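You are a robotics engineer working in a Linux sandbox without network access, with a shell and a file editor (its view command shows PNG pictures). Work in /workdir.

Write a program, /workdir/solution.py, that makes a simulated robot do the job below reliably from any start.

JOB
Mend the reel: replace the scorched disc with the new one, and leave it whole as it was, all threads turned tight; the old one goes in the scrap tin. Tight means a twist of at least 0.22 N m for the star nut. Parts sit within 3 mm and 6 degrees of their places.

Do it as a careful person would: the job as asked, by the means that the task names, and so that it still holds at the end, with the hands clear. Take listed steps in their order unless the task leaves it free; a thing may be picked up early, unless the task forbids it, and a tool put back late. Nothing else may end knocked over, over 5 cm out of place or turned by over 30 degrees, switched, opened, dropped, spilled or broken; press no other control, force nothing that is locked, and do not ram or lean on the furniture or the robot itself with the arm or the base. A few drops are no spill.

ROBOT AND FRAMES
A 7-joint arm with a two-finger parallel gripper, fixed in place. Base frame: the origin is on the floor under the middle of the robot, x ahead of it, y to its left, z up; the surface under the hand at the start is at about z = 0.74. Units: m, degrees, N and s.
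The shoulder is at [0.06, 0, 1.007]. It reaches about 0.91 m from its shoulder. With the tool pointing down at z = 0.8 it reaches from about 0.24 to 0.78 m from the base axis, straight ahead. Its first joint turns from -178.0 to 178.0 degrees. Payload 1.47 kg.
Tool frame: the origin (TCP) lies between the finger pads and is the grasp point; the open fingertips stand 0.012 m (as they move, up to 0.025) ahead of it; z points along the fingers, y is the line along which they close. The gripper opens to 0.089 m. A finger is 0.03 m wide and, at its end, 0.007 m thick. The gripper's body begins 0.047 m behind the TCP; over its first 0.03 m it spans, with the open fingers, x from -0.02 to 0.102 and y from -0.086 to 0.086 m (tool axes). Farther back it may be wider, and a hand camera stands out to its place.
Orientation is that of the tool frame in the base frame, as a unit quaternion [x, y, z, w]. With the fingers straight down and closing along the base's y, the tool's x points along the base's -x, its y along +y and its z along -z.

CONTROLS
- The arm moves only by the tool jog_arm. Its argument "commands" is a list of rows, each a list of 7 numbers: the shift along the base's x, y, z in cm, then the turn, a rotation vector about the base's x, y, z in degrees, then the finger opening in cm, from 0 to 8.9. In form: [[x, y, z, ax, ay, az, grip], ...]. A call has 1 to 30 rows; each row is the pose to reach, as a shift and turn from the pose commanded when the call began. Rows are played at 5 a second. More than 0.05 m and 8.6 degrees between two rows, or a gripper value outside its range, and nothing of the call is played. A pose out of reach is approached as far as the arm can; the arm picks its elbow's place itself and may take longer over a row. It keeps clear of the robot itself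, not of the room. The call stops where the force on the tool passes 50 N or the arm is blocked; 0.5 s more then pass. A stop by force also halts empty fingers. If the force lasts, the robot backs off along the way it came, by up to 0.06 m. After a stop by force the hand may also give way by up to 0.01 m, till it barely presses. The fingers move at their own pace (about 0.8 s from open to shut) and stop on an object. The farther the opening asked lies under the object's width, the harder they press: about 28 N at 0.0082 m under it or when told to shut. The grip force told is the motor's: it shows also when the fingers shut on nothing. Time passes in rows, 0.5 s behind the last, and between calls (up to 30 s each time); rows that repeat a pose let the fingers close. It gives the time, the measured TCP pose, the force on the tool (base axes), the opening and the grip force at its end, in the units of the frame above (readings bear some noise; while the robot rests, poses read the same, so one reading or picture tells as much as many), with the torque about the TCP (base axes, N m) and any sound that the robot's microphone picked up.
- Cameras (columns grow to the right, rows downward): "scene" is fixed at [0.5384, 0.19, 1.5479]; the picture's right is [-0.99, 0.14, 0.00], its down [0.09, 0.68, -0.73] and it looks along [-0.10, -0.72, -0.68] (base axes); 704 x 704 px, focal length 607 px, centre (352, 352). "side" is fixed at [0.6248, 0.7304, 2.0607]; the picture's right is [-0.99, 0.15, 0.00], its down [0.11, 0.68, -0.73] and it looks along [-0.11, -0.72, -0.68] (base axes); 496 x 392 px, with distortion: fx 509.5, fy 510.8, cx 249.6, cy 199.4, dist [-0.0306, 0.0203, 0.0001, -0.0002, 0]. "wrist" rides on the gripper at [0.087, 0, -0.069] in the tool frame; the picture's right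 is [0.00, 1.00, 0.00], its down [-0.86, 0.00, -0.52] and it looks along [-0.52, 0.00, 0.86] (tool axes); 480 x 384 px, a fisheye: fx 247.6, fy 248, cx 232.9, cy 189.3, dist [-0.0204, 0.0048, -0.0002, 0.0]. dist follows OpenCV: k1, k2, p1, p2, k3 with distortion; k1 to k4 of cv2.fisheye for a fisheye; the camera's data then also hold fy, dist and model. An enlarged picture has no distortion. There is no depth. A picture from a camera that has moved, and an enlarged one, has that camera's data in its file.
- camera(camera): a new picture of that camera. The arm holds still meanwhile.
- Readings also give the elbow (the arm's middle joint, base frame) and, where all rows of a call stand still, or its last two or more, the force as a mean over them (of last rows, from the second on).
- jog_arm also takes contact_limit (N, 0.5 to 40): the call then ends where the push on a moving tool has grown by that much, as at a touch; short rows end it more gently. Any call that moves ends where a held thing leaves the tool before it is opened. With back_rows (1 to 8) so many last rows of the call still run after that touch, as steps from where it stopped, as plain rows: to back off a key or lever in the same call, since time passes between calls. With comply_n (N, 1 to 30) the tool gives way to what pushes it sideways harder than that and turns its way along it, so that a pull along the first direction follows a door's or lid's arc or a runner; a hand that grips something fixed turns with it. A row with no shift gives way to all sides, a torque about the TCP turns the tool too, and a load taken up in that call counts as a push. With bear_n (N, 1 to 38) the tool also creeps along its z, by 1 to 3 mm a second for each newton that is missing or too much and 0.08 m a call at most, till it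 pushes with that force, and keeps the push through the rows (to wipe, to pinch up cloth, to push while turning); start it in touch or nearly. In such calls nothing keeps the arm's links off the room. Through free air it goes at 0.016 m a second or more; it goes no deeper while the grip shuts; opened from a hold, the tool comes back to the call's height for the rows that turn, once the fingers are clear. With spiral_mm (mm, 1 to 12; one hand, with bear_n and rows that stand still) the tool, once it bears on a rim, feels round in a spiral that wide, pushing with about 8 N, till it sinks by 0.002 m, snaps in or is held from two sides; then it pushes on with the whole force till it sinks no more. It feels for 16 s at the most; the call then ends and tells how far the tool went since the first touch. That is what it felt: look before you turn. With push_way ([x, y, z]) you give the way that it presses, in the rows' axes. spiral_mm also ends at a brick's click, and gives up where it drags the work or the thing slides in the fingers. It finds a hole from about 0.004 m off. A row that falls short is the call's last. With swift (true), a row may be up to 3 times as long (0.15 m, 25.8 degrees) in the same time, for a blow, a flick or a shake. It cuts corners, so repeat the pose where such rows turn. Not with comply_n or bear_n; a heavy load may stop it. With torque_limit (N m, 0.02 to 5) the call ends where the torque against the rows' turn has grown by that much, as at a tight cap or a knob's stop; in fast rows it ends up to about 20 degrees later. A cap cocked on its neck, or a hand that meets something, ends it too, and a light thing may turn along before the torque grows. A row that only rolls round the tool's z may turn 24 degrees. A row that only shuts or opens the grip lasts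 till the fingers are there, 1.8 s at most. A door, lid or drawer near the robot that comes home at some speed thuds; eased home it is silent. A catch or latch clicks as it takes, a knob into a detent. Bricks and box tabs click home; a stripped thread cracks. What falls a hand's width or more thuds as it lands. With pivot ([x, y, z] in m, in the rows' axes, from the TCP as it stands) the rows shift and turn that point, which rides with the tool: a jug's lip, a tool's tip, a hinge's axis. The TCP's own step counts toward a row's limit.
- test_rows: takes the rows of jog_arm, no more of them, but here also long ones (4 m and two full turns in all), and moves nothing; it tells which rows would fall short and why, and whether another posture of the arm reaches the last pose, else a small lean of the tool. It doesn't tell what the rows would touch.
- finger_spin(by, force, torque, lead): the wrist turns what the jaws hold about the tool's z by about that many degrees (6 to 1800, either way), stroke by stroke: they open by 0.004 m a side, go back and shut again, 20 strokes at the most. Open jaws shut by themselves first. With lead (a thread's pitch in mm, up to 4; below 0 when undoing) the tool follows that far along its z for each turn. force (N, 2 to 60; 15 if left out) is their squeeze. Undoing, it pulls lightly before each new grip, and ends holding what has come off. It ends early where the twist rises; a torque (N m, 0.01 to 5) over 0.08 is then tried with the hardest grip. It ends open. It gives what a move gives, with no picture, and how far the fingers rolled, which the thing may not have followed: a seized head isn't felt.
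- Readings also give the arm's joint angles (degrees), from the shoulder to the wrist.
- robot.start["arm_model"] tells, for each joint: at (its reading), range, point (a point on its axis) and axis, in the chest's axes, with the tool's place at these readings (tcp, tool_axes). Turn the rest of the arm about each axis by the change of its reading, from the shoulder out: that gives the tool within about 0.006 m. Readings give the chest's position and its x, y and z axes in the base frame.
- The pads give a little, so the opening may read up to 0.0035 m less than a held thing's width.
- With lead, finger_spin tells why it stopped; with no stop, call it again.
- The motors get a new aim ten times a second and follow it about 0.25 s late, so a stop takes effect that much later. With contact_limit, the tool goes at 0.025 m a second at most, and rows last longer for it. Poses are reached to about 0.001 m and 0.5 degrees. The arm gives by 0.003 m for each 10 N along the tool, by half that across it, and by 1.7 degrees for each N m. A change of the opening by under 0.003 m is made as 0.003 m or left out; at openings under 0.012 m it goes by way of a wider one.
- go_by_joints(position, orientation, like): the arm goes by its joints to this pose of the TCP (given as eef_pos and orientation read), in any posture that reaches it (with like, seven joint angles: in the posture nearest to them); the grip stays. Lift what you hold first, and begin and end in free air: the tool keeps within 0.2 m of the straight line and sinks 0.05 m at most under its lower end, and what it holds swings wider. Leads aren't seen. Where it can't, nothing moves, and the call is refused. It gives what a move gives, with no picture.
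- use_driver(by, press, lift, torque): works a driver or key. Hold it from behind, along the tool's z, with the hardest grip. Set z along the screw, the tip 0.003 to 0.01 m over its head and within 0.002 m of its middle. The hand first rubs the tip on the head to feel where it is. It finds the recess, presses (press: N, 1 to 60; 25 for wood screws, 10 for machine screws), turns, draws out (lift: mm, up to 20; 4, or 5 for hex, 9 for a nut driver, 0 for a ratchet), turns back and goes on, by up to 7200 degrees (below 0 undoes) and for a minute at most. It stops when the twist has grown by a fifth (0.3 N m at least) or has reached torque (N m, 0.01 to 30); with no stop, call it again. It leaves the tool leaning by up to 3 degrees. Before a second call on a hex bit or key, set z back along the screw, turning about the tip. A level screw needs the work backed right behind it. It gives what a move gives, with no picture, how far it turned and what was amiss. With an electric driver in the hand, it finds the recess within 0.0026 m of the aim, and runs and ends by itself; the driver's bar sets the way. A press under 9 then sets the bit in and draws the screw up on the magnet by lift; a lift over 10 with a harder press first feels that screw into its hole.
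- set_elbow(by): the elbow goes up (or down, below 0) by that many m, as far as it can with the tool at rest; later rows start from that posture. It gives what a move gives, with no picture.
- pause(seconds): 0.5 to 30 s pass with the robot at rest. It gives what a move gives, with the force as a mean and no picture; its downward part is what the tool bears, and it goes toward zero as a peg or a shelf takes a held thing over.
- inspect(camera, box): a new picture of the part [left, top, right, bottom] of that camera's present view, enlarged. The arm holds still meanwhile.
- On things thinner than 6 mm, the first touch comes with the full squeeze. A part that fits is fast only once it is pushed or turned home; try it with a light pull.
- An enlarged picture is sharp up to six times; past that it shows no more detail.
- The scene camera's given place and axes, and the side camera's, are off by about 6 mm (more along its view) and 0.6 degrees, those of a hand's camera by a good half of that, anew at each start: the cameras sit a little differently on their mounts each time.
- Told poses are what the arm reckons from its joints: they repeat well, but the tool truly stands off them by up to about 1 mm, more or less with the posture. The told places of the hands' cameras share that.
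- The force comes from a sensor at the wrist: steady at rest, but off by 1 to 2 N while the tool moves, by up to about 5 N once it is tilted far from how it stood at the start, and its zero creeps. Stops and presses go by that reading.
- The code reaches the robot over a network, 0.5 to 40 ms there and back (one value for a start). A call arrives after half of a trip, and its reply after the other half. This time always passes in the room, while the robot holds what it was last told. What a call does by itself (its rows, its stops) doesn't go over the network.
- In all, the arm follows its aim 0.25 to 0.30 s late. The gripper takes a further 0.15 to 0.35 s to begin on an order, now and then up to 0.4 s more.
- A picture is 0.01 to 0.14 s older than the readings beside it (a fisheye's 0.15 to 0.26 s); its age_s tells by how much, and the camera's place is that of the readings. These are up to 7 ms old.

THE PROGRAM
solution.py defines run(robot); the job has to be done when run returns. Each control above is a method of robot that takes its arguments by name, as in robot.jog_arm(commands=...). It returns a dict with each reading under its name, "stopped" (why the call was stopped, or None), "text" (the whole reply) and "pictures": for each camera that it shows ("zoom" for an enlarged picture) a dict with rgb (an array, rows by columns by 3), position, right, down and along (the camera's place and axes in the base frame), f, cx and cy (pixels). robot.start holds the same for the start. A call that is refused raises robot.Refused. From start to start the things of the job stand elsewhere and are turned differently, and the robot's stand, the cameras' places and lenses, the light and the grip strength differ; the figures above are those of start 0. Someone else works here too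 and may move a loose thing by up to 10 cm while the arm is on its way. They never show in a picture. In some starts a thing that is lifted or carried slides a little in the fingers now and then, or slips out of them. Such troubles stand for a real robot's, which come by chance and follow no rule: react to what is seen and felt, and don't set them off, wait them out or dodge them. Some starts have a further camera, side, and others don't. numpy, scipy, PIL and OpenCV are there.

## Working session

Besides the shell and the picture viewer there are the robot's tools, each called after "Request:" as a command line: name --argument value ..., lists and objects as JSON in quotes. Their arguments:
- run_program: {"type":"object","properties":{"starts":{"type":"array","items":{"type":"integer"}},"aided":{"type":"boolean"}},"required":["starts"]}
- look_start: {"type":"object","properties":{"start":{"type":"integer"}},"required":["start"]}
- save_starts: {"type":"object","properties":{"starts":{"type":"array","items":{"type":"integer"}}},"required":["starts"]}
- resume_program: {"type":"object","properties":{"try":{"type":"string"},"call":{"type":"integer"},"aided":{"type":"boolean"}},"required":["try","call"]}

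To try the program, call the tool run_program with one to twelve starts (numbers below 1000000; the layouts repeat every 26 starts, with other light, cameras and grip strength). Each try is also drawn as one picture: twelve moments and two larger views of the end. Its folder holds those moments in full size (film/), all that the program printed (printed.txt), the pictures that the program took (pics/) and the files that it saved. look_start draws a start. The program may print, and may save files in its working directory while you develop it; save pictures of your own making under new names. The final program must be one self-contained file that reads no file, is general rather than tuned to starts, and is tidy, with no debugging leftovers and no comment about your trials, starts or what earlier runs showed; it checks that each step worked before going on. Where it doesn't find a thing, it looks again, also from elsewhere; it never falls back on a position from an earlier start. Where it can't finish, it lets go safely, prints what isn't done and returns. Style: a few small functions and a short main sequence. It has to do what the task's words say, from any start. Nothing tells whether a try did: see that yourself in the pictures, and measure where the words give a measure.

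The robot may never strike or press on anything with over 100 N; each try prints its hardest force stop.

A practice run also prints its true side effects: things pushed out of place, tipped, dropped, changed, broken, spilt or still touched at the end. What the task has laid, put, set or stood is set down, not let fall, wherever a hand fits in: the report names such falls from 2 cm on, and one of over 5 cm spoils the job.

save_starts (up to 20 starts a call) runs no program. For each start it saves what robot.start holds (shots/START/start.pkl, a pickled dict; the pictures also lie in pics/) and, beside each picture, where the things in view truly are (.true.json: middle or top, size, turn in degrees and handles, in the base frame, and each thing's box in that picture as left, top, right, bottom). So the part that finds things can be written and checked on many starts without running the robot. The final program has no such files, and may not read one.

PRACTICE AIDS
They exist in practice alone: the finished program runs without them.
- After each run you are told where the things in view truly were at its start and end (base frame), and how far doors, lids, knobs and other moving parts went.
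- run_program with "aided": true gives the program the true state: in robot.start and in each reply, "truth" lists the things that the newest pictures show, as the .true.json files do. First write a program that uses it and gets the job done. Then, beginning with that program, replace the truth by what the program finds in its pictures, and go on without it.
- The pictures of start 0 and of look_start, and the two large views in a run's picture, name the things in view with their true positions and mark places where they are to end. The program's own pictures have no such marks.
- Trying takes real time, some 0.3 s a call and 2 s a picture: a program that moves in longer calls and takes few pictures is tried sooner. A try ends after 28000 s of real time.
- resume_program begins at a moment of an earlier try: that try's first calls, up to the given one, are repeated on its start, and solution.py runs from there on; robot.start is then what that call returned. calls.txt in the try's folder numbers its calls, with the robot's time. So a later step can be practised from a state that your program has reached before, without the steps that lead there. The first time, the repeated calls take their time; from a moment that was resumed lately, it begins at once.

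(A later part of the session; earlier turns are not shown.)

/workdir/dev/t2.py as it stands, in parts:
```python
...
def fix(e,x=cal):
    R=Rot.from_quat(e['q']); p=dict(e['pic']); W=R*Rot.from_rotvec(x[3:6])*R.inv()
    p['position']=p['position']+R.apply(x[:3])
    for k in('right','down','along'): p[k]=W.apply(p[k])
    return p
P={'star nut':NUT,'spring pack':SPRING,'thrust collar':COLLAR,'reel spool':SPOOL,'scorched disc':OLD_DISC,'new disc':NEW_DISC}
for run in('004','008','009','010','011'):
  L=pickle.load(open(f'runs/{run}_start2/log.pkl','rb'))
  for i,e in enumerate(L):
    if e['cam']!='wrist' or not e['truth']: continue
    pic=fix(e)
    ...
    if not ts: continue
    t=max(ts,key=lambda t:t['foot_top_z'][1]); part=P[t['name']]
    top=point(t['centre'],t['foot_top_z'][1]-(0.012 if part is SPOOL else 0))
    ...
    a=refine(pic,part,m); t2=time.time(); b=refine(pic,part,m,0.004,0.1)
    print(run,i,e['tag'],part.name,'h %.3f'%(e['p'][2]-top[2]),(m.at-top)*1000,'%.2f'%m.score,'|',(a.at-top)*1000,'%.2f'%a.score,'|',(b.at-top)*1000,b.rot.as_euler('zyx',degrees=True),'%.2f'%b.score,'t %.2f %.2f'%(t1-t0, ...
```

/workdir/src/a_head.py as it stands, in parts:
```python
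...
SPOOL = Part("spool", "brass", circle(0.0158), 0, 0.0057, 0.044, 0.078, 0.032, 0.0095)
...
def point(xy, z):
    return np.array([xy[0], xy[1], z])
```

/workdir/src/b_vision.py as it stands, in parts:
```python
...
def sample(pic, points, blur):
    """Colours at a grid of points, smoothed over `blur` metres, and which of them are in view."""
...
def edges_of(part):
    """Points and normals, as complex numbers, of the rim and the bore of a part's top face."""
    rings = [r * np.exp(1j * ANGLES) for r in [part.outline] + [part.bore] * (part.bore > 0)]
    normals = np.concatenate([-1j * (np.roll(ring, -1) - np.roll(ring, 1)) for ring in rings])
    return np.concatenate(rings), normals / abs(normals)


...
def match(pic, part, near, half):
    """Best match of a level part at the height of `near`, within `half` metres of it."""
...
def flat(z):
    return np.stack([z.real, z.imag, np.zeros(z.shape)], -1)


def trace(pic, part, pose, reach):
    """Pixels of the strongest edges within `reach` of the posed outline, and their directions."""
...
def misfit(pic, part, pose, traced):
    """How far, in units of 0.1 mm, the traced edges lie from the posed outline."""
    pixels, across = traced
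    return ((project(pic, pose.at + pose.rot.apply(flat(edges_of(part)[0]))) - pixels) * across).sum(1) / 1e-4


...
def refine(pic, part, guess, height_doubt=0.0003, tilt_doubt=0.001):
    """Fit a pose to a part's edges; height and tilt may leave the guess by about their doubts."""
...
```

```bash
cd /workdir && sed -i "s/e\['cam'\]!='wrist'/e.get('cam','wrist')!='wrist'/; s/e\['tag'\]/e.get('tag')/; s/not e\['truth'\]/not e.get('truth')/" dev/t2.py && python3 dev/t2.py
```

```text
004 0 None star nut h 0.062 [0.52 0.48 0.  ] 0.90 | [ 0.43 -0.7  -0.  ] 0.35 | [ 0.4  -0.84  0.13] [30.21  0.78 -0.96] 0.33 t 0.03 0.12 -181.9
004 1 None star nut h 0.062 [ 0.52 -0.64  0.  ] 0.88 | [ 0.13  0.05 -0.01] 0.88 | [ 0.13 -0.    0.06] [30.13 -0.01 -0.28] 0.89 t 0.03 0.05 -183.2
004 2 None star nut h 0.024 [0.52 0.48 0.  ] 0.90 | [-0.01 -0.37  0.03] 0.34 | [-0.02  0.44 -0.64] [29.88  0.83  1.32] 0.38 t 0.02 0.10 -181.5
004 3 None star nut h 0.024 [0.52 0.48 0.  ] 0.86 | [0.16 0.27 0.14] 0.84 | [0.16 0.04 0.4 ] [30.01  0.15  0.4 ] 0.88 t 0.02 0.05 -181.6
008 0 held star nut h 0.011 [0.52 0.48 0.  ] 0.78 | [ 1.    0.34 -0.06] 0.96 | [ 0.87  0.41 -0.17] [30.92 -0.01  0.  ] 0.96 t 0.03 0.03 
008 1 put star nut h 0.010 [0.52 0.48 0.  ] 0.95 | [0.73 0.37 0.  ] 1.00 | [ 0.72  0.47 -0.09] [30.21 -0.15  0.2 ] 1.00 t 0.03 0.04 
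008 2 above star nut h 0.051 [0.52 0.48 0.  ] 0.90 | [ 0.87 -0.04 -0.15] 0.96 | [ 0.85  0.42 -0.76] [30.22  0.03  0.14] 0.98 t 0.03 0.05 
008 3 reel spring pack h 0.079 [1.87 1.   0.  ] 0.74 | [1.75 0.67 0.06] 0.40 | [ 1.76 -0.4   2.22] [ 0.02 -1.15  1.86] 0.57 t 0.01 0.06 
008 5 grip spring pack h 0.014 [-0.62  0.37  0.  ] 0.55 | [-0.17  0.47  0.08] 0.48 | [-0.08 -0.83  1.49] [-0.    0.17  1.51] 0.69 t 0.01 0.08 
008 6 held spring pack h 0.013 [0.   0.37 0.  ] 0.90 | [ 0.39 -0.41  0.14] 0.64 | [ 0.47 -1.6   1.13] [-0.    0.49  0.23] 0.77 t 0.01 0.04 
008 7 put spring pack h 0.014 [0. 1. 0.] 0.96 | [0.17 0.58 0.21] 0.43 | [ 0.23 -2.2   2.62] [-0.    0.21  0.41] 0.91 t 0.01 0.05 
008 8 above spring pack h 0.054 [ 0.   -0.25  0.  ] 0.81 | [ 0.31 -0.12  0.06] 0.71 | [ 0.36 -1.14  1.29] [-0.    0.45  0.13] 0.81 t 0.01 0.04 
008 9 reel spool h 0.102 [33.44  7.06  0.  ] 0.21 | [33.96  7.28 -0.02] 0.31 | [33.75  6.72  1.18] [-0.08  5.02  1.93] 0.38 t 0.01 0.14 -195.6
008 11 grip spool h 0.026 [ 1.84 -2.42  0.  ] 0.14 | [ 0.69 -2.06 -0.03] 0.37 | [ 0.52 -2.87  1.15] [-0.05 -2.89 -1.96] 0.44 t 0.01 0.20 -181.0
008 12 held thrust collar h 0.016 [-0.84  0.18  0.  ] 0.88 | [-0.5   0.06  0.28] 0.75 | [-0.46 -0.73  0.95] [-0.    0.08  0.61] 0.75 t 0.01 0.07 
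008 13 put thrust collar h 0.016 [-0.01  1.01  0.  ] 0.96 | [0.09 0.43 0.37] 0.86 | [ 0.1  -0.38  1.05] [ 0.   -0.01  0.02] 0.85 t 0.01 0.05 
008 14 above thrust collar h 0.055 [-0.01  1.01  0.  ] 0.96 | [0.48 1.23 0.11] 0.62 | [0.46 0.07 1.5 ] [ 0.    0.12 -0.25] 0.69 t 0.01 0.05 
008 15 reel spool h 0.102 [ 0.26 -0.05  0.  ] 0.66 | [0.23 0.4  0.03] 0.46 | [ 0.47 -1.42  2.47] [-0.01  0.71  2.33] 0.58 t 0.01 0.06 -90.2
008 17 grip spool h 0.014 [ 0.26 -0.84  0.  ] 0.57 | [ 0.64 -0.41  0.15] 0.63 | [ 0.65 -0.63  0.37] [ 0.   -0.    0.26] 0.63 t 0.01 0.04 -90.8
008 18 held spool h 0.015 [-0.53  0.74  0.  ] 0.96 | [-0.33  0.56  0.28] 0.78 | [-0.31 -0.14  0.9 ] [ 0.   -0.29  0.25] 0.78 t 0.01 0.04 -90.4
008 19 put spool h 0.014 [ 0.26 -0.05  0.  ] 0.96 | [-0.07  0.    0.21] 0.81 | [-0.07 -0.27  0.44] [ 0.   -0.19  0.27] 0.78 t 0.01 0.04 -90.6
008 20 above spool h 0.055 [-0.53 -1.63  0.  ] 0.98 | [-0.22 -2.22  0.14] 0.49 | [-0.2  -1.83 -0.09] [ 0.02 -0.75  2.63] 0.58 t 0.01 0.07 -90.5
008 21 reel scorched disc h 0.130 [0.64 1.45 0.  ] 0.66 | [0.68 2.24 0.05] 0.57 | [0.66 1.68 1.26] [-0.   -0.64 -0.09] 0.56 t 0.01 0.07 
009 0 above scorched disc h 0.056 [0.64 1.45 0.  ] 0.58 | [0.63 1.48 0.19] 0.41 | [ 0.46 -1.17  3.44] [ 0.   -0.56  0.84] 0.72 t 0.01 0.08 
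009 1 grip scorched disc h 0.017 [-0.45 -0.73  0.  ] 0.53 | [-0.11 -0.16  0.37] 0.67 | [-0.29 -1.17  0.9 ] [ 0.01 -0.69  1.22] 0.54 t 0.01 0.07 
009 2 held scorched disc h 0.017 [-1.54 -1.82  0.  ] 0.75 | [-0.55 -0.58  0.23] 0.77 | [-0.58 -0.95  0.59] [-0.   -0.1  -0.26] 0.79 t 0.01 0.05 
009 3 tin scorched disc h 0.017 [-0.45 -0.73  0.  ] 0.92 | [-0.25 -0.52  0.19] 0.77 | [-0.2  -1.41  1.04] [-0.   -0.18 -0.52] 0.82 t 0.01 0.05 
009 5 grip new disc h 0.025 [-0.45 -0.73  0.  ] 0.76 | [-1.02 -0.29 -0.  ] 0.34 | [-0.64  0.51 -0.49] [ 0.02 -1.68  1.22] 0.51 t 0.01 0.09 
009 6 held new disc h 0.159 [-24.43 -33.43   0.  ] 0.00 | [-24.43 -33.43   0.  ] 0.00 | [-24.43 -33.43   0.  ] [ 0.  0. -0.] 0.00 t 0.01 0.01 
009 10 grip spool h 0.026 [-0.53 -0.05  0.  ] 0.88 | [-0.28  0.3   0.04] 0.66 | [-0.33  2.47 -2.  ] [ 0.   -0.27  1.97] 0.74 t 0.01 0.04 -135.7
009 11 held spool h 0.126 [15.27 25.23  0.  ] 0.19 | [14.32 26.22 -0.  ] 0.29 | [14.39 25.21  0.82] [ 0.02 -1.01  2.24] 0.32 t 0.01 0.10 -187.8
009 15 grip thrust collar h 0.025 [-0.01  1.01  0.  ] 0.81 | [0.76 0.88 0.14] 0.68 | [0.76 0.32 0.62] [ 0.   -0.38  0.32] 0.74 t 0.01 0.04 
009 20 grip spring pack h 0.026 [0. 1. 0.] 0.71 | [0.26 0.85 0.06] 0.52 | [ 0.21  1.71 -0.73] [ 0.02 -1.16  1.67] 0.66 t 0.01 0.04 
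009 21 held spring pack h 0.158 [-25. -34.   0.] -0.00 | [-25. -34.   0.] 0.00 | [-25. -34.   0.] [ 0.  0. -0.] 0.00 t 0.01 0.01 
010 0 above new disc h 0.060 [-0.45 -0.73  0.  ] 0.91 | [ 0.23 -0.06  0.02] 0.57 | [ 0.13 -1.23  1.69] [-0.   -0.28 -1.58] 0.63 t 0.01 0.14 
010 1 grip new disc h 0.019 [-0.45 -0.73  0.  ] 0.82 | [-0.32 -0.12  0.15] 0.72 | [-0.32 -0.8   0.82] [ 0.    0.09 -0.44] 0.71 t 0.01 0.07 
010 2 held new disc h 0.019 [-0.45 -0.73  0.  ] 0.64 | [ 0.28 -0.04  0.13] 0.72 | [ 0.27 -0.32  0.42] [ 0.    0.01 -0.19] 0.76 t 0.01 0.06 
010 3 fitted new disc h 0.019 [-0.45 -0.73  0.  ] 0.59 | [-0.34 -0.28  0.23] 0.47 | [-0.49 -2.19  1.76] [ 0.   -0.19  0.28] 0.66 t 0.01 0.07 
010 4 reel new disc h 0.129 [-0.45 -1.82  0.  ] 0.77 | [-0.44 -1.36  0.11] 0.46 | [-0.48 -2.55  2.68] [-0.    0.24  1.36] 0.71 t 0.01 0.06 
010 5 above spool h 0.055 [-0.53 -1.63  0.  ] 0.97 | [-0.67 -1.49 -0.09] 0.49 | [-0.62 -0.89 -0.91] [ 0.   -0.21  0.01] 0.53 t 0.01 0.07 -90.4
010 6 grip spool h 0.015 [-0.53 -0.05  0.  ] 0.96 | [-0.3  -0.18  0.19] 0.79 | [-0.31 -0.84  0.78] [-0.   -0.06 -0.17] 0.77 t 0.01 0.04 -134.5
010 7 held spool h 0.015 [-0.53 -0.84  0.  ] 0.95 | [-0.22 -0.36  0.13] 0.82 | [-0.23 -0.53  0.28] [ 0.   -0.26  0.21] 0.78 t 0.01 0.04 -133.5
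010 8 fitted spool h 0.016 [ 0.26 -0.84  0.  ] 0.57 | [ 0.4  -0.39  0.08] 0.62 | [ 0.4  -0.33 -0.02] [ 0.   -0.28  0.66] 0.61 t 0.01 0.04 -90.3
010 9 reel spool h 0.102 [ 0.26 -0.84  0.  ] 0.71 | [ 0.15 -0.63  0.03] 0.49 | [ 0.35 -2.54  2.98] [-0.01  1.29  1.05] 0.61 t 0.01 0.04 -89.9
010 10 above thrust collar h 0.057 [ 0.82 -0.66  0.  ] 0.95 | [0.99 0.08 0.1 ] 0.64 | [ 0.88 -1.44  1.38] [-0.01  0.32  2.08] 0.56 t 0.01 0.04 
010 11 grip thrust collar h 0.017 [-0.84  0.17  0.  ] 0.94 | [-0.35  0.49  0.2 ] 0.75 | [-0.35 -0.5   1.05] [-0.   -0.05 -0.1 ] 0.79 t 0.01 0.04 
010 12 held thrust collar h 0.017 [-0.01  0.17  0.  ] 0.93 | [0.49 0.14 0.3 ] 0.76 | [ 0.47 -0.82  1.14] [-0.    0.01  0.17] 0.78 t 0.01 0.05 
010 13 fitted spool h 0.027 [12.11  7.85  0.  ] 0.19 | [11.21  6.61 -0.01] 0.37 | [11.36  5.7   0.87] [-0.02  1.85  1.03] 0.36 t 0.01 0.12 -152.2
010 14 reel spool h 0.101 [32.65  8.64  0.  ] 0.20 | [32.25  7.87 -0.  ] 0.32 | [32.58  9.07 -1.35] [ 0.    1.33 -0.06] 0.36 t 0.01 0.12 -190.6
010 15 above spring pack h 0.055 [ 0.   -0.25  0.  ] 0.80 | [-0.12 -0.21  0.09] 0.73 | [-0.1  -0.93  0.92] [-0.    0.78  0.31] 0.78 t 0.01 0.04 
010 16 grip spring pack h 0.014 [-0.62 -0.25  0.  ] 0.93 | [-0.21 -0.73  0.09] 0.65 | [-0.2  -0.78  0.1 ] [ 0.   -0.07  1.15] 0.75 t 0.01 0.05 
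010 17 held spring pack h 0.014 [-0.62 -0.25  0.  ] 0.92 | [-0.38 -0.61  0.12] 0.64 | [-0.33 -1.03  0.39] [ 0.   -0.1   0.81] 0.71 t 0.01 0.05 
010 18 fitted spring pack h 0.015 [0.   0.37 0.  ] 0.56 | [ 0.17 -0.12  0.1 ] 0.44 | [-0.1  -2.4   2.42] [-0.    0.02  0.31] 0.69 t 0.01 0.09 
010 19 reel spring pack h 0.079 [-0.62 -2.13  0.  ] 0.77 | [-0.25 -1.7   0.04] 0.51 | [-0.24 -1.96  0.57] [ 0.   -0.57  0.34] 0.55 t 0.01 0.07 
010 20 above star nut h 0.050 [ 0.52 -0.64  0.  ] 0.88 | [ 0.27 -0.66 -0.23] 0.95 | [ 0.27  0.12 -1.25] [30.21 -0.3   0.44] 0.98 t 0.03 0.06 
010 21 grip star nut h 0.010 [ 0.52 -0.64  0.  ] 0.90 | [ 0.12 -0.36  0.04] 0.97 | [ 0.13 -0.28 -0.03] [29.87  0.02  0.18] 0.98 t 0.03 0.04 
010 22 held star nut h 0.009 [0.52 0.48 0.  ] 0.83 | [ 0.11  0.28 -0.01] 0.97 | [ 0.1   0.4  -0.11] [29.95  0.12  0.12] 0.98 t 0.03 0.04 
011 0  star nut h 0.010 [-0.6   0.48  0.  ] 0.87 | [-0.4   0.23 -0.17] 0.95 | [-0.34  0.2  -0.22] [30.09  0.38 -0.09] 0.95 t 0.03 0.04 
011 1  star nut h 0.010 [-0.6   0.48  0.  ] 0.87 | [-0.03  0.28 -0.11] 0.96 | [-0.03  0.28 -0.1 ] [29.99  0.26  0.18] 0.96 t 0.03 0.04 
011 2  star nut h 0.010 [0.52 0.48 0.  ] 0.89 | [0.04 0.18 0.05] 0.97 | [0.03 0.19 0.04] [29.94 -0.1   0.09] 0.98 t 0.03 0.03 
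011 3  star nut h 0.011 [-0.6   0.48  0.  ] 0.88 | [-0.07  0.07  0.05] 0.98 | [-0.08  0.03  0.1 ] [30.   -0.17  0.09] 0.97 t 0.03 0.04 
011 4  star nut h 0.011 [0.52 0.48 0.  ] 0.89 | [-0.04  0.13  0.11] 0.98 | [-0.05 -0.06  0.28] [29.75 -0.12  0.07] 0.98 t 0.02 0.04 
011 5  star nut h 0.011 [0.52 0.48 0.  ] 0.90 | [0.17 0.31 0.16] 0.96 | [ 0.16 -0.09  0.49] [29.77 -0.26  0.15] 0.98 t 0.03 0.04 
011 6  star nut h 0.011 [ 0.52 -0.64  0.  ] 0.90 | [ 0.17 -0.37 -0.11] 0.97 | [ 0.18 -0.13 -0.33] [29.76 -0.16  0.02] 0.98 t 0.03 0.04 
011 7  star nut h 0.011 [-0.6  -0.64  0.  ] 0.89 | [-0.15 -0.16  0.01] 0.98 | [-0.16 -0.05 -0.11] [30.1  -0.14  0.17] 0.98 t 0.03 0.03 
011 8  star nut h 0.011 [0.52 0.48 0.  ] 0.90 | [0.1  0.19 0.06] 0.99 | [0.11 0.2  0.06] [30.08 -0.09  0.1 ] 0.99 t 0.03 0.04 
011 9  star nut h 0.012 [0.52 0.48 0.  ] 0.89 | [0.01 0.04 0.12] 0.99 | [ 0.   -0.17  0.3 ] [29.92 -0.22  0.06] 0.99 t 0.03 0.04 
011 10  star nut h 0.012 [0.52 0.48 0.  ] 0.87 | [0.1  0.35 0.15] 0.97 | [0.09 0.17 0.31] [30.27 -0.15  0.21] 0.98 t 0.03 0.04 
011 11  star nut h 0.012 [0.52 0.48 0.  ] 0.83 | [0.16 0.32 0.05] 0.97 | [-0.05  0.52  0.31] [18.15  0.01  0.17] 0.96 t 0.03 0.03 
```

```bash
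cd /workdir && cat > dev/t3.py <<'E'
exec(open('dev/t2.py').read().split("for run in")[0])
for run,ids in(('008',[1,2,7,8,13,14,19,20,5,17]),('009',[0,1,3]),('010',[0,1,3,5,6,8,10,11,15,16,18,20,21])):
  L=pickle.load(open(f'runs/{run}_start2/log.pkl','rb'))
  for i in ids:
    e=L[i]; pic=fix(e)
    ts=[t for t in e['truth'] if t['name'] in P and np.hypot(*(np.array(t['centre'][:2])-e['p'][:2]))<0.01]
    t=max(ts,key=lambda t:t['foot_top_z'][1]); part=P[t['name']]
    top=point(t['centre'],t['foot_top_z'][1]-(0.012 if part is SPOOL else 0))
    a=refine(pic,part,match(pic,part,top,0.01),1e-5)
    tr=trace(pic,part,a,0.001); m=misfit(pic,part,a,tr)
    # signed radial offsets
    pts,nrm=edges_of(part)
    offs=np.linspace(-.001,.001,41); pl=a.at+flat(pts[:,None]+nrm[:,None]*offs)@a.rot.as_matrix().T
    im,seen=sample(pic,pl,0.00015); o=offs[np.linalg.norm(np.gradient(np.sqrt(im),axis=1),axis=2).argmax(1)]*1000
    s=np.roll(o[:90],0).reshape(9,10); b=o[90:].reshape(9,10)
    print(run,i,e['tag'],part.name,t['foot_top_z'],'rim',np.median(o[:90]).round(2),np.median(s,1),'bore',np.median(o[90:]).round(2),np.median(b,1))
E
python3 dev/t3.py
```

```text
008 1 put star nut [0.74, 0.756] rim 0.0 [ 0.08  0.05 -0.03 -0.03  0.1   0.03  0.03  0.   -0.03] bore -0.1 [-0.03 -0.1  -0.15 -0.07 -0.07 -0.12 -0.12 -0.1  -0.05]
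008 2 above star nut [0.74, 0.756] rim -0.05 [-0.12 -0.03 -0.07 -0.05 -0.05 -0.1  -0.03 -0.1  -0.1 ] bore -0.15 [-0.07 -0.15 -0.05 -0.1  -0.15 -0.17 -0.2  -0.12 -0.15]
008 7 put spring pack [0.74, 0.753] rim 0.5 [0.48 0.45 0.5  0.45 0.45 0.55 0.55 0.65 0.5 ] bore 0.05 [ 0.08  0.15  0.03 -0.05  0.1   0.05  0.15  0.05 -0.68]
008 8 above spring pack [0.74, 0.753] rim 0.15 [0.1  0.03 0.05 0.03 0.2  0.43 0.33 0.4  0.33] bore -0.05 [-0.07 -0.25  0.03 -0.05  0.    0.05 -0.1  -0.22 -0.82]
008 13 put thrust collar [0.74, 0.75] rim 0.25 [0.2  0.2  0.18 0.15 0.2  0.3  1.   0.33 0.35] bore 0.05 [-0.47  0.08  0.05 -0.05  0.    0.08  0.05  0.08 -0.65]
008 14 above thrust collar [0.74, 0.75] rim 0.25 [ 0.1  -0.05  0.    0.05  0.5   0.75  1.    0.57  0.25] bore -0.07 [-0.03  0.05 -0.2  -0.07  0.03  0.12 -0.07 -0.28 -0.85]
008 19 put spool [0.74, 0.796] rim 0.15 [0.1  0.12 0.2  0.05 0.05 0.2  1.   1.   0.15] bore -0.05 [-0.32 -0.25 -0.42 -0.03  0.05  0.   -0.05  0.03 -0.05]
008 20 above spool [0.74, 0.796] rim 0.05 [-0.05 -0.07  0.   -0.2   0.    0.7   1.    0.85 -0.03] bore -0.32 [-0.47 -0.65 -0.8  -0.55 -0.25 -0.12 -0.15 -0.15 -0.4 ]
008 5 grip spring pack [0.828, 0.841] rim 0.23 [ 0.18  0.65 -0.9   0.6  -0.45  0.18  0.08  0.28  0.35] bore 0.05 [-0.95  0.48  0.43  0.2   0.05 -0.15  0.03  0.08 -0.53]
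008 17 grip spool [0.774, 0.83] rim 0.15 [0.08 0.15 0.23 0.15 0.1  0.18 1.   0.95 0.03] bore 0.0 [ 0.18  0.1  -0.17 -0.07 -0.28  0.    0.08  0.    0.  ]
009 0 above scorched disc [0.781, 0.791] rim 0.7 [0.83 0.85 0.55 0.68 0.58 0.63 0.75 0.62 0.62] bore 0.0 [ 0.35  0.18  0.    0.33  0.15 -0.1  -0.45 -0.07  0.08]
009 1 grip scorched disc [0.781, 0.791] rim 0.3 [0.4  0.3  0.1  0.15 0.03 0.5  1.   0.33 0.3 ] bore 0.08 [ 0.35 -0.32  0.15  0.23  0.08  0.05 -0.3   0.08  0.2 ]
009 3 tin scorched disc [0.744, 0.754] rim 0.2 [ 0.35  0.   -0.1   0.03  0.    0.95  1.    0.25  0.38] bore 0.1 [ 0.25  0.2   0.15  0.1   0.15  0.12  0.08  0.   -0.65]
010 0 above new disc [0.74, 0.75] rim 0.35 [0.88 0.9  0.88 0.48 0.12 0.   0.08 0.3  0.4 ] bore -0.9 [-0.65 -0.75 -1.   -0.95 -1.   -1.   -1.   -0.88 -0.7 ]
010 1 grip new disc [0.74, 0.75] rim 0.18 [0.18 0.   0.   0.   0.08 0.83 0.95 1.   0.28] bore 0.05 [-0.97  0.2   0.2   0.1  -0.88 -0.4   0.1   0.05 -0.47]
010 3 fitted new disc [0.781, 0.791] rim 0.53 [0.18 0.15 0.33 0.35 0.62 1.   0.93 0.83 0.35] bore 0.15 [ 0.12  0.73 -0.25  0.4  -0.13  0.08  0.15  0.15  0.  ]
010 5 above spool [0.74, 0.796] rim 0.05 [-0.07 -0.05 -0.07 -0.22  0.08  0.7   0.95  0.93  0.03] bore -0.35 [-0.55 -0.7  -0.85 -0.62 -0.3  -0.1  -0.07 -0.1  -0.3 ]
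010 6 grip spool [0.74, 0.796] rim 0.2 [0.18 0.2  0.25 0.05 0.1  0.15 1.   1.   0.2 ] bore -0.05 [-0.3  -0.05 -0.57 -0.05 -0.05  0.    0.   -0.03 -0.15]
010 8 fitted spool [0.774, 0.83] rim 0.05 [ 0.05  0.1  -0.05  0.   -0.07  0.05  1.    0.98  0.08] bore 0.05 [-0.35  0.78  0.55  0.48  0.03  0.05  0.07  0.03 -0.1 ]
010 10 above thrust collar [0.74, 0.75] rim 0.3 [ 0.48  0.93  1.    0.62  0.3  -0.15  0.05  0.18 -0.17] bore -0.92 [-0.85 -0.83 -0.88 -0.97 -0.25 -0.78 -1.   -1.   -1.  ]
010 11 grip thrust collar [0.74, 0.75] rim 0.2 [ 0.15  0.1   0.1   0.1  -0.02  0.35  1.    0.33  0.3 ] bore 0.0 [-0.05  0.05  0.   -0.05  0.05  0.08  0.05  0.   -0.7 ]
010 15 above spring pack [0.74, 0.753] rim 0.1 [0.05 0.05 0.   0.08 0.12 0.45 0.28 0.4  0.33] bore -0.05 [ 0.   -0.5  -0.03 -0.03 -0.05  0.03 -0.07 -0.15 -0.88]
010 16 grip spring pack [0.74, 0.754] rim 0.3 [-0.05  0.3   0.3   0.38 -0.5   0.4   0.3   0.35  0.1 ] bore -0.05 [-0.4  -0.05  0.   -0.05  0.03  0.03  0.   -0.15 -0.85]
010 18 fitted spring pack [0.828, 0.841] rim 0.4 [ 0.7   0.85  0.3   0.53  0.2   0.18 -0.05  0.07  0.53] bore -0.15 [-1.    0.48  0.05  0.03 -0.05 -0.35 -0.1   0.05 -0.47]
010 20 above star nut [0.74, 0.756] rim -0.1 [-0.07 -0.05 -0.15 -0.2  -0.12 -0.05 -0.05 -0.07 -0.15] bore -0.15 [-0.12 -0.22 -0.2  -0.22 -0.17 -0.17 -0.17 -0.12 -0.15]
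010 21 grip star nut [0.74, 0.756] rim 0.05 [0.03 0.05 0.05 0.   0.1  0.05 0.05 0.   0.05] bore -0.1 [-0.1  -0.15 -0.05 -0.05 -0.05 -0.12 -0.15 -0.1  -0.07]
```

```bash
cd /workdir && grep -h -o "[^;]*out of reach[^|]*" runs/009_start2/printed.txt | head -3; grep -h "STOPPED" runs/0*/printed.txt | sed 's/row [0-9]*/row N/' | sort | uniq -c; grep -h "{'stopped'" runs/005_start2/printed.txt | head -1 | cut -c1-900; python3 - <<'E'
import pickle,numpy as np
for n in range(26):
    s=pickle.load(open(f'shots/{n}/start.pkl','rb'))
    print(n,s['chest position'],s['arm_model']['point'][1],s['joint angles'],s['opening'], s['pictures']['wrist']['f'], s['pictures']['wrist']['rgb'].shape)
E
```

```text
 out of reach, approached as far as the arm can: row 5 (row 5: the arm is stretched; short by 0.012 m and 0.0 degrees)
     19    STOPPED stopped in row N: the force on the tool changed by as much as was asked; the commanded pose now lies on the row's line, as far along as the tool got
      1    STOPPED stopped in row N: the torque grew by the amount asked; the commanded pose is now the measured one
{'stopped': None, 't': 36.2, 'eef_pos': [0.6604, 0.2006, 0.8692], 'orientation': [0.709, 0.705, -0.001, 0.008], 'ft_force': [0.0, 0.2, 0.5], 'mean force': [0.2, 0.33, 0.44], 'torque': [-0.03, 0.01, 0.01], 'opening': 0.058, 'grasp_force': 0.0, 'joint angles': [0.6, 39.4, 25.2, 81.1, -18.7, 63.3, -60.6], 'elbow': [0.2829, 0.025, 1.203], 'chest position': [-0.0002, 0.0001, 1.007], 'chest axes': [[1.0, 0.0, 0.0], [0.0, 1.0, 0.0], [0.0, 0.0, 1.0]], 'fingers rolled': -360.0, 'strokes': 3, 'truth': [{'name': 'new disc', 'centre': [0.777, 0.052, 0.745], 'size': [0.044, 0.044, 0.01], 'yaw': -147.0, 'tilt': 0, 'foot_top_z': [0.74, 0.75]}, {'name': 'reel spool', 'centre': [0.66, 0.2, 0.802], 'size':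 [0.11, 0.11, 0.056], 'yaw': -90.0, 'tilt': 0, 'foot_top_z': [0.774, 0.83]}, {'name': 'thrust collar', 'centre': [0.66, 0.2, 0.823], 'size': [0.034, 0.032, 0.01], 'yaw': -90.0, 'tilt': 0, 'foot_top_z': [
0 [0.0001, 0.0, 1.0071] [0.06, 0.0, 0.0] [-92.0, 5.6, -0.4, 87.8, 0.1, 86.6, 87.6] 0.0888 247.6 (384, 480, 3)
1 [0.0001, -0.0001, 1.007] [0.06, 0.0, 0.0] [46.4, -13.1, -9.9, 113.0, -2.3, 80.0, -142.9] 0.0889 247.6 (384, 480, 3)
2 [-0.0002, 0.0001, 1.007] [0.06, 0.0, 0.0] [56.2, -24.0, 0.7, 123.9, 0.2, 79.9, -123.3] 0.0887 247.6 (384, 480, 3)
3 [-0.0003, -0.0002, 1.007] [0.06, 0.0, 0.0] [41.3, -11.5, -2.4, 103.9, -0.4, 87.6, -140.8] 0.0889 247.6 (384, 480, 3)
4 [0.0, 0.0002, 1.0073] [0.06, 0.0, 0.0] [45.9, -10.4, 0.0, 101.6, 0.0, 88.8, -134.2] 0.0888 247.6 (384, 480, 3)
5 [0.0001, 0.0001, 1.007] [0.06, 0.0, 0.0] [73.7, -35.6, -54.8, 104.9, -28.6, 96.5, -158.9] 0.0888 247.6 (384, 480, 3)
6 [0.0, -0.0001, 1.0071] [0.06, 0.0, 0.0] [65.8, -52.3, -47.2, 127.4, -35.6, 93.1, -149.8] 0.0888 247.6 (384, 480, 3)
7 [-0.0001, -0.0, 1.007] [0.06, 0.0, 0.0] [85.6, -36.8, -52.7, 110.2, -28.6, 93.6, -142.8] 0.0889 247.6 (384, 480, 3)
8 [-0.0001, 0.0001, 1.0069] [0.06, 0.0, 0.0] [-42.5, -16.0, 23.8, 118.8, 6.6, 75.9, 158.9] 0.0887 247.6 (384, 480, 3)
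9 [-0.0, 0.0001, 1.007] [0.06, 0.0, 0.0] [-54.7, -11.3, -0.4, 113.2, -0.1, 78.1, 124.9] 0.0887 247.6 (384, 480, 3)
10 [0.0002, -0.0002, 1.007] [0.06, 0.0, 0.0] [35.3, -5.4, -0.4, 107.7, -0.1, 77.7, -145.0] 0.0888 247.6 (384, 480, 3)
11 [-0.0001, -0.0001, 1.0071] [0.06, 0.0, 0.0] [-91.4, -5.7, 0.0, 109.4, 0.0, 76.4, 88.6] 0.0889 247.6 (384, 480, 3)
12 [0.0001, 0.0001, 1.007] [0.06, 0.0, 0.0] [-49.9, -1.1, -0.7, 103.8, 0.0, 77.2, 129.3] 0.0887 247.6 (384, 480, 3)
13 [-0.0, 0.0001, 1.0071] [0.06, 0.0, 0.0] [67.6, -19.9, -30.8, 109.9, -10.0, 87.4, -141.2] 0.0888 247.6 (384, 480, 3)
14 [0.0, 0.0, 1.0069] [0.06, 0.0, 0.0] [72.7, -34.7, -35.1, 111.3, -19.2, 97.7, -140.0] 0.0888 247.6 (384, 480, 3)
15 [0.0001, 0.0, 1.007] [0.06, 0.0, 0.0] [55.1, -0.2, 0.3, 96.8, 0.0, 83.4, -124.6] 0.0889 247.6 (384, 480, 3)
16 [-0.0001, -0.0001, 1.007] [0.06, 0.0, 0.0] [40.0, 1.6, 1.8, 101.7, -0.1, 76.7, -138.2] 0.0888 247.6 (384, 480, 3)
17 [-0.0, -0.0, 1.007] [0.06, 0.0, 0.0] [-94.6, -47.4, 45.0, 121.7, 31.5, 95.0, 122.4] 0.0889 247.6 (384, 480, 3)
18 [-0.0002, -0.0001, 1.0068] [0.06, 0.0, 0.0] [61.8, -7.9, 0.9, 110.3, 0.1, 77.7, -117.3] 0.0889 247.6 (384, 480, 3)
19 [0.0, 0.0, 1.0071] [0.06, 0.0, 0.0] [-36.0, -7.1, -2.5, 109.4, -0.3, 77.6, 141.5] 0.089 247.6 (384, 480, 3)
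20 [-0.0, 0.0, 1.007] [0.06, 0.0, 0.0] [87.6, -36.4, -47.9, 108.7, -26.4, 96.7, -137.4] 0.0888 247.6 (384, 480, 3)
21 [0.0, 0.0, 1.007] [0.06, 0.0, 0.0] [68.6, -38.3, -36.9, 126.5, -22.3, 86.2, -140.6] 0.0888 247.6 (384, 480, 3)
22 [0.0001, 0.0, 1.007] [0.06, 0.0, 0.0] [59.1, -25.4, 1.8, 126.2, 0.7, 79.2, -119.4] 0.0889 247.6 (384, 480, 3)
23 [-0.0001, 0.0001, 1.007] [0.06, 0.0, 0.0] [-36.1, -11.9, -3.4, 107.0, -0.7, 84.8, 140.7] 0.0888 247.6 (384, 480, 3)
24 [-0.0002, 0.0001, 1.0071] [0.06, 0.0, 0.0] [70.7, 0.8, 0.3, 87.7, 0.0, 91.5, -109.0] 0.0888 247.6 (384, 480, 3)
25 [0.0002, -0.0002, 1.007] [0.06, 0.0, 0.0] [-38.0, -19.7, 8.7, 112.7, 2.9, 86.8, 149.9] 0.0888 247.6 (384, 480, 3)
```

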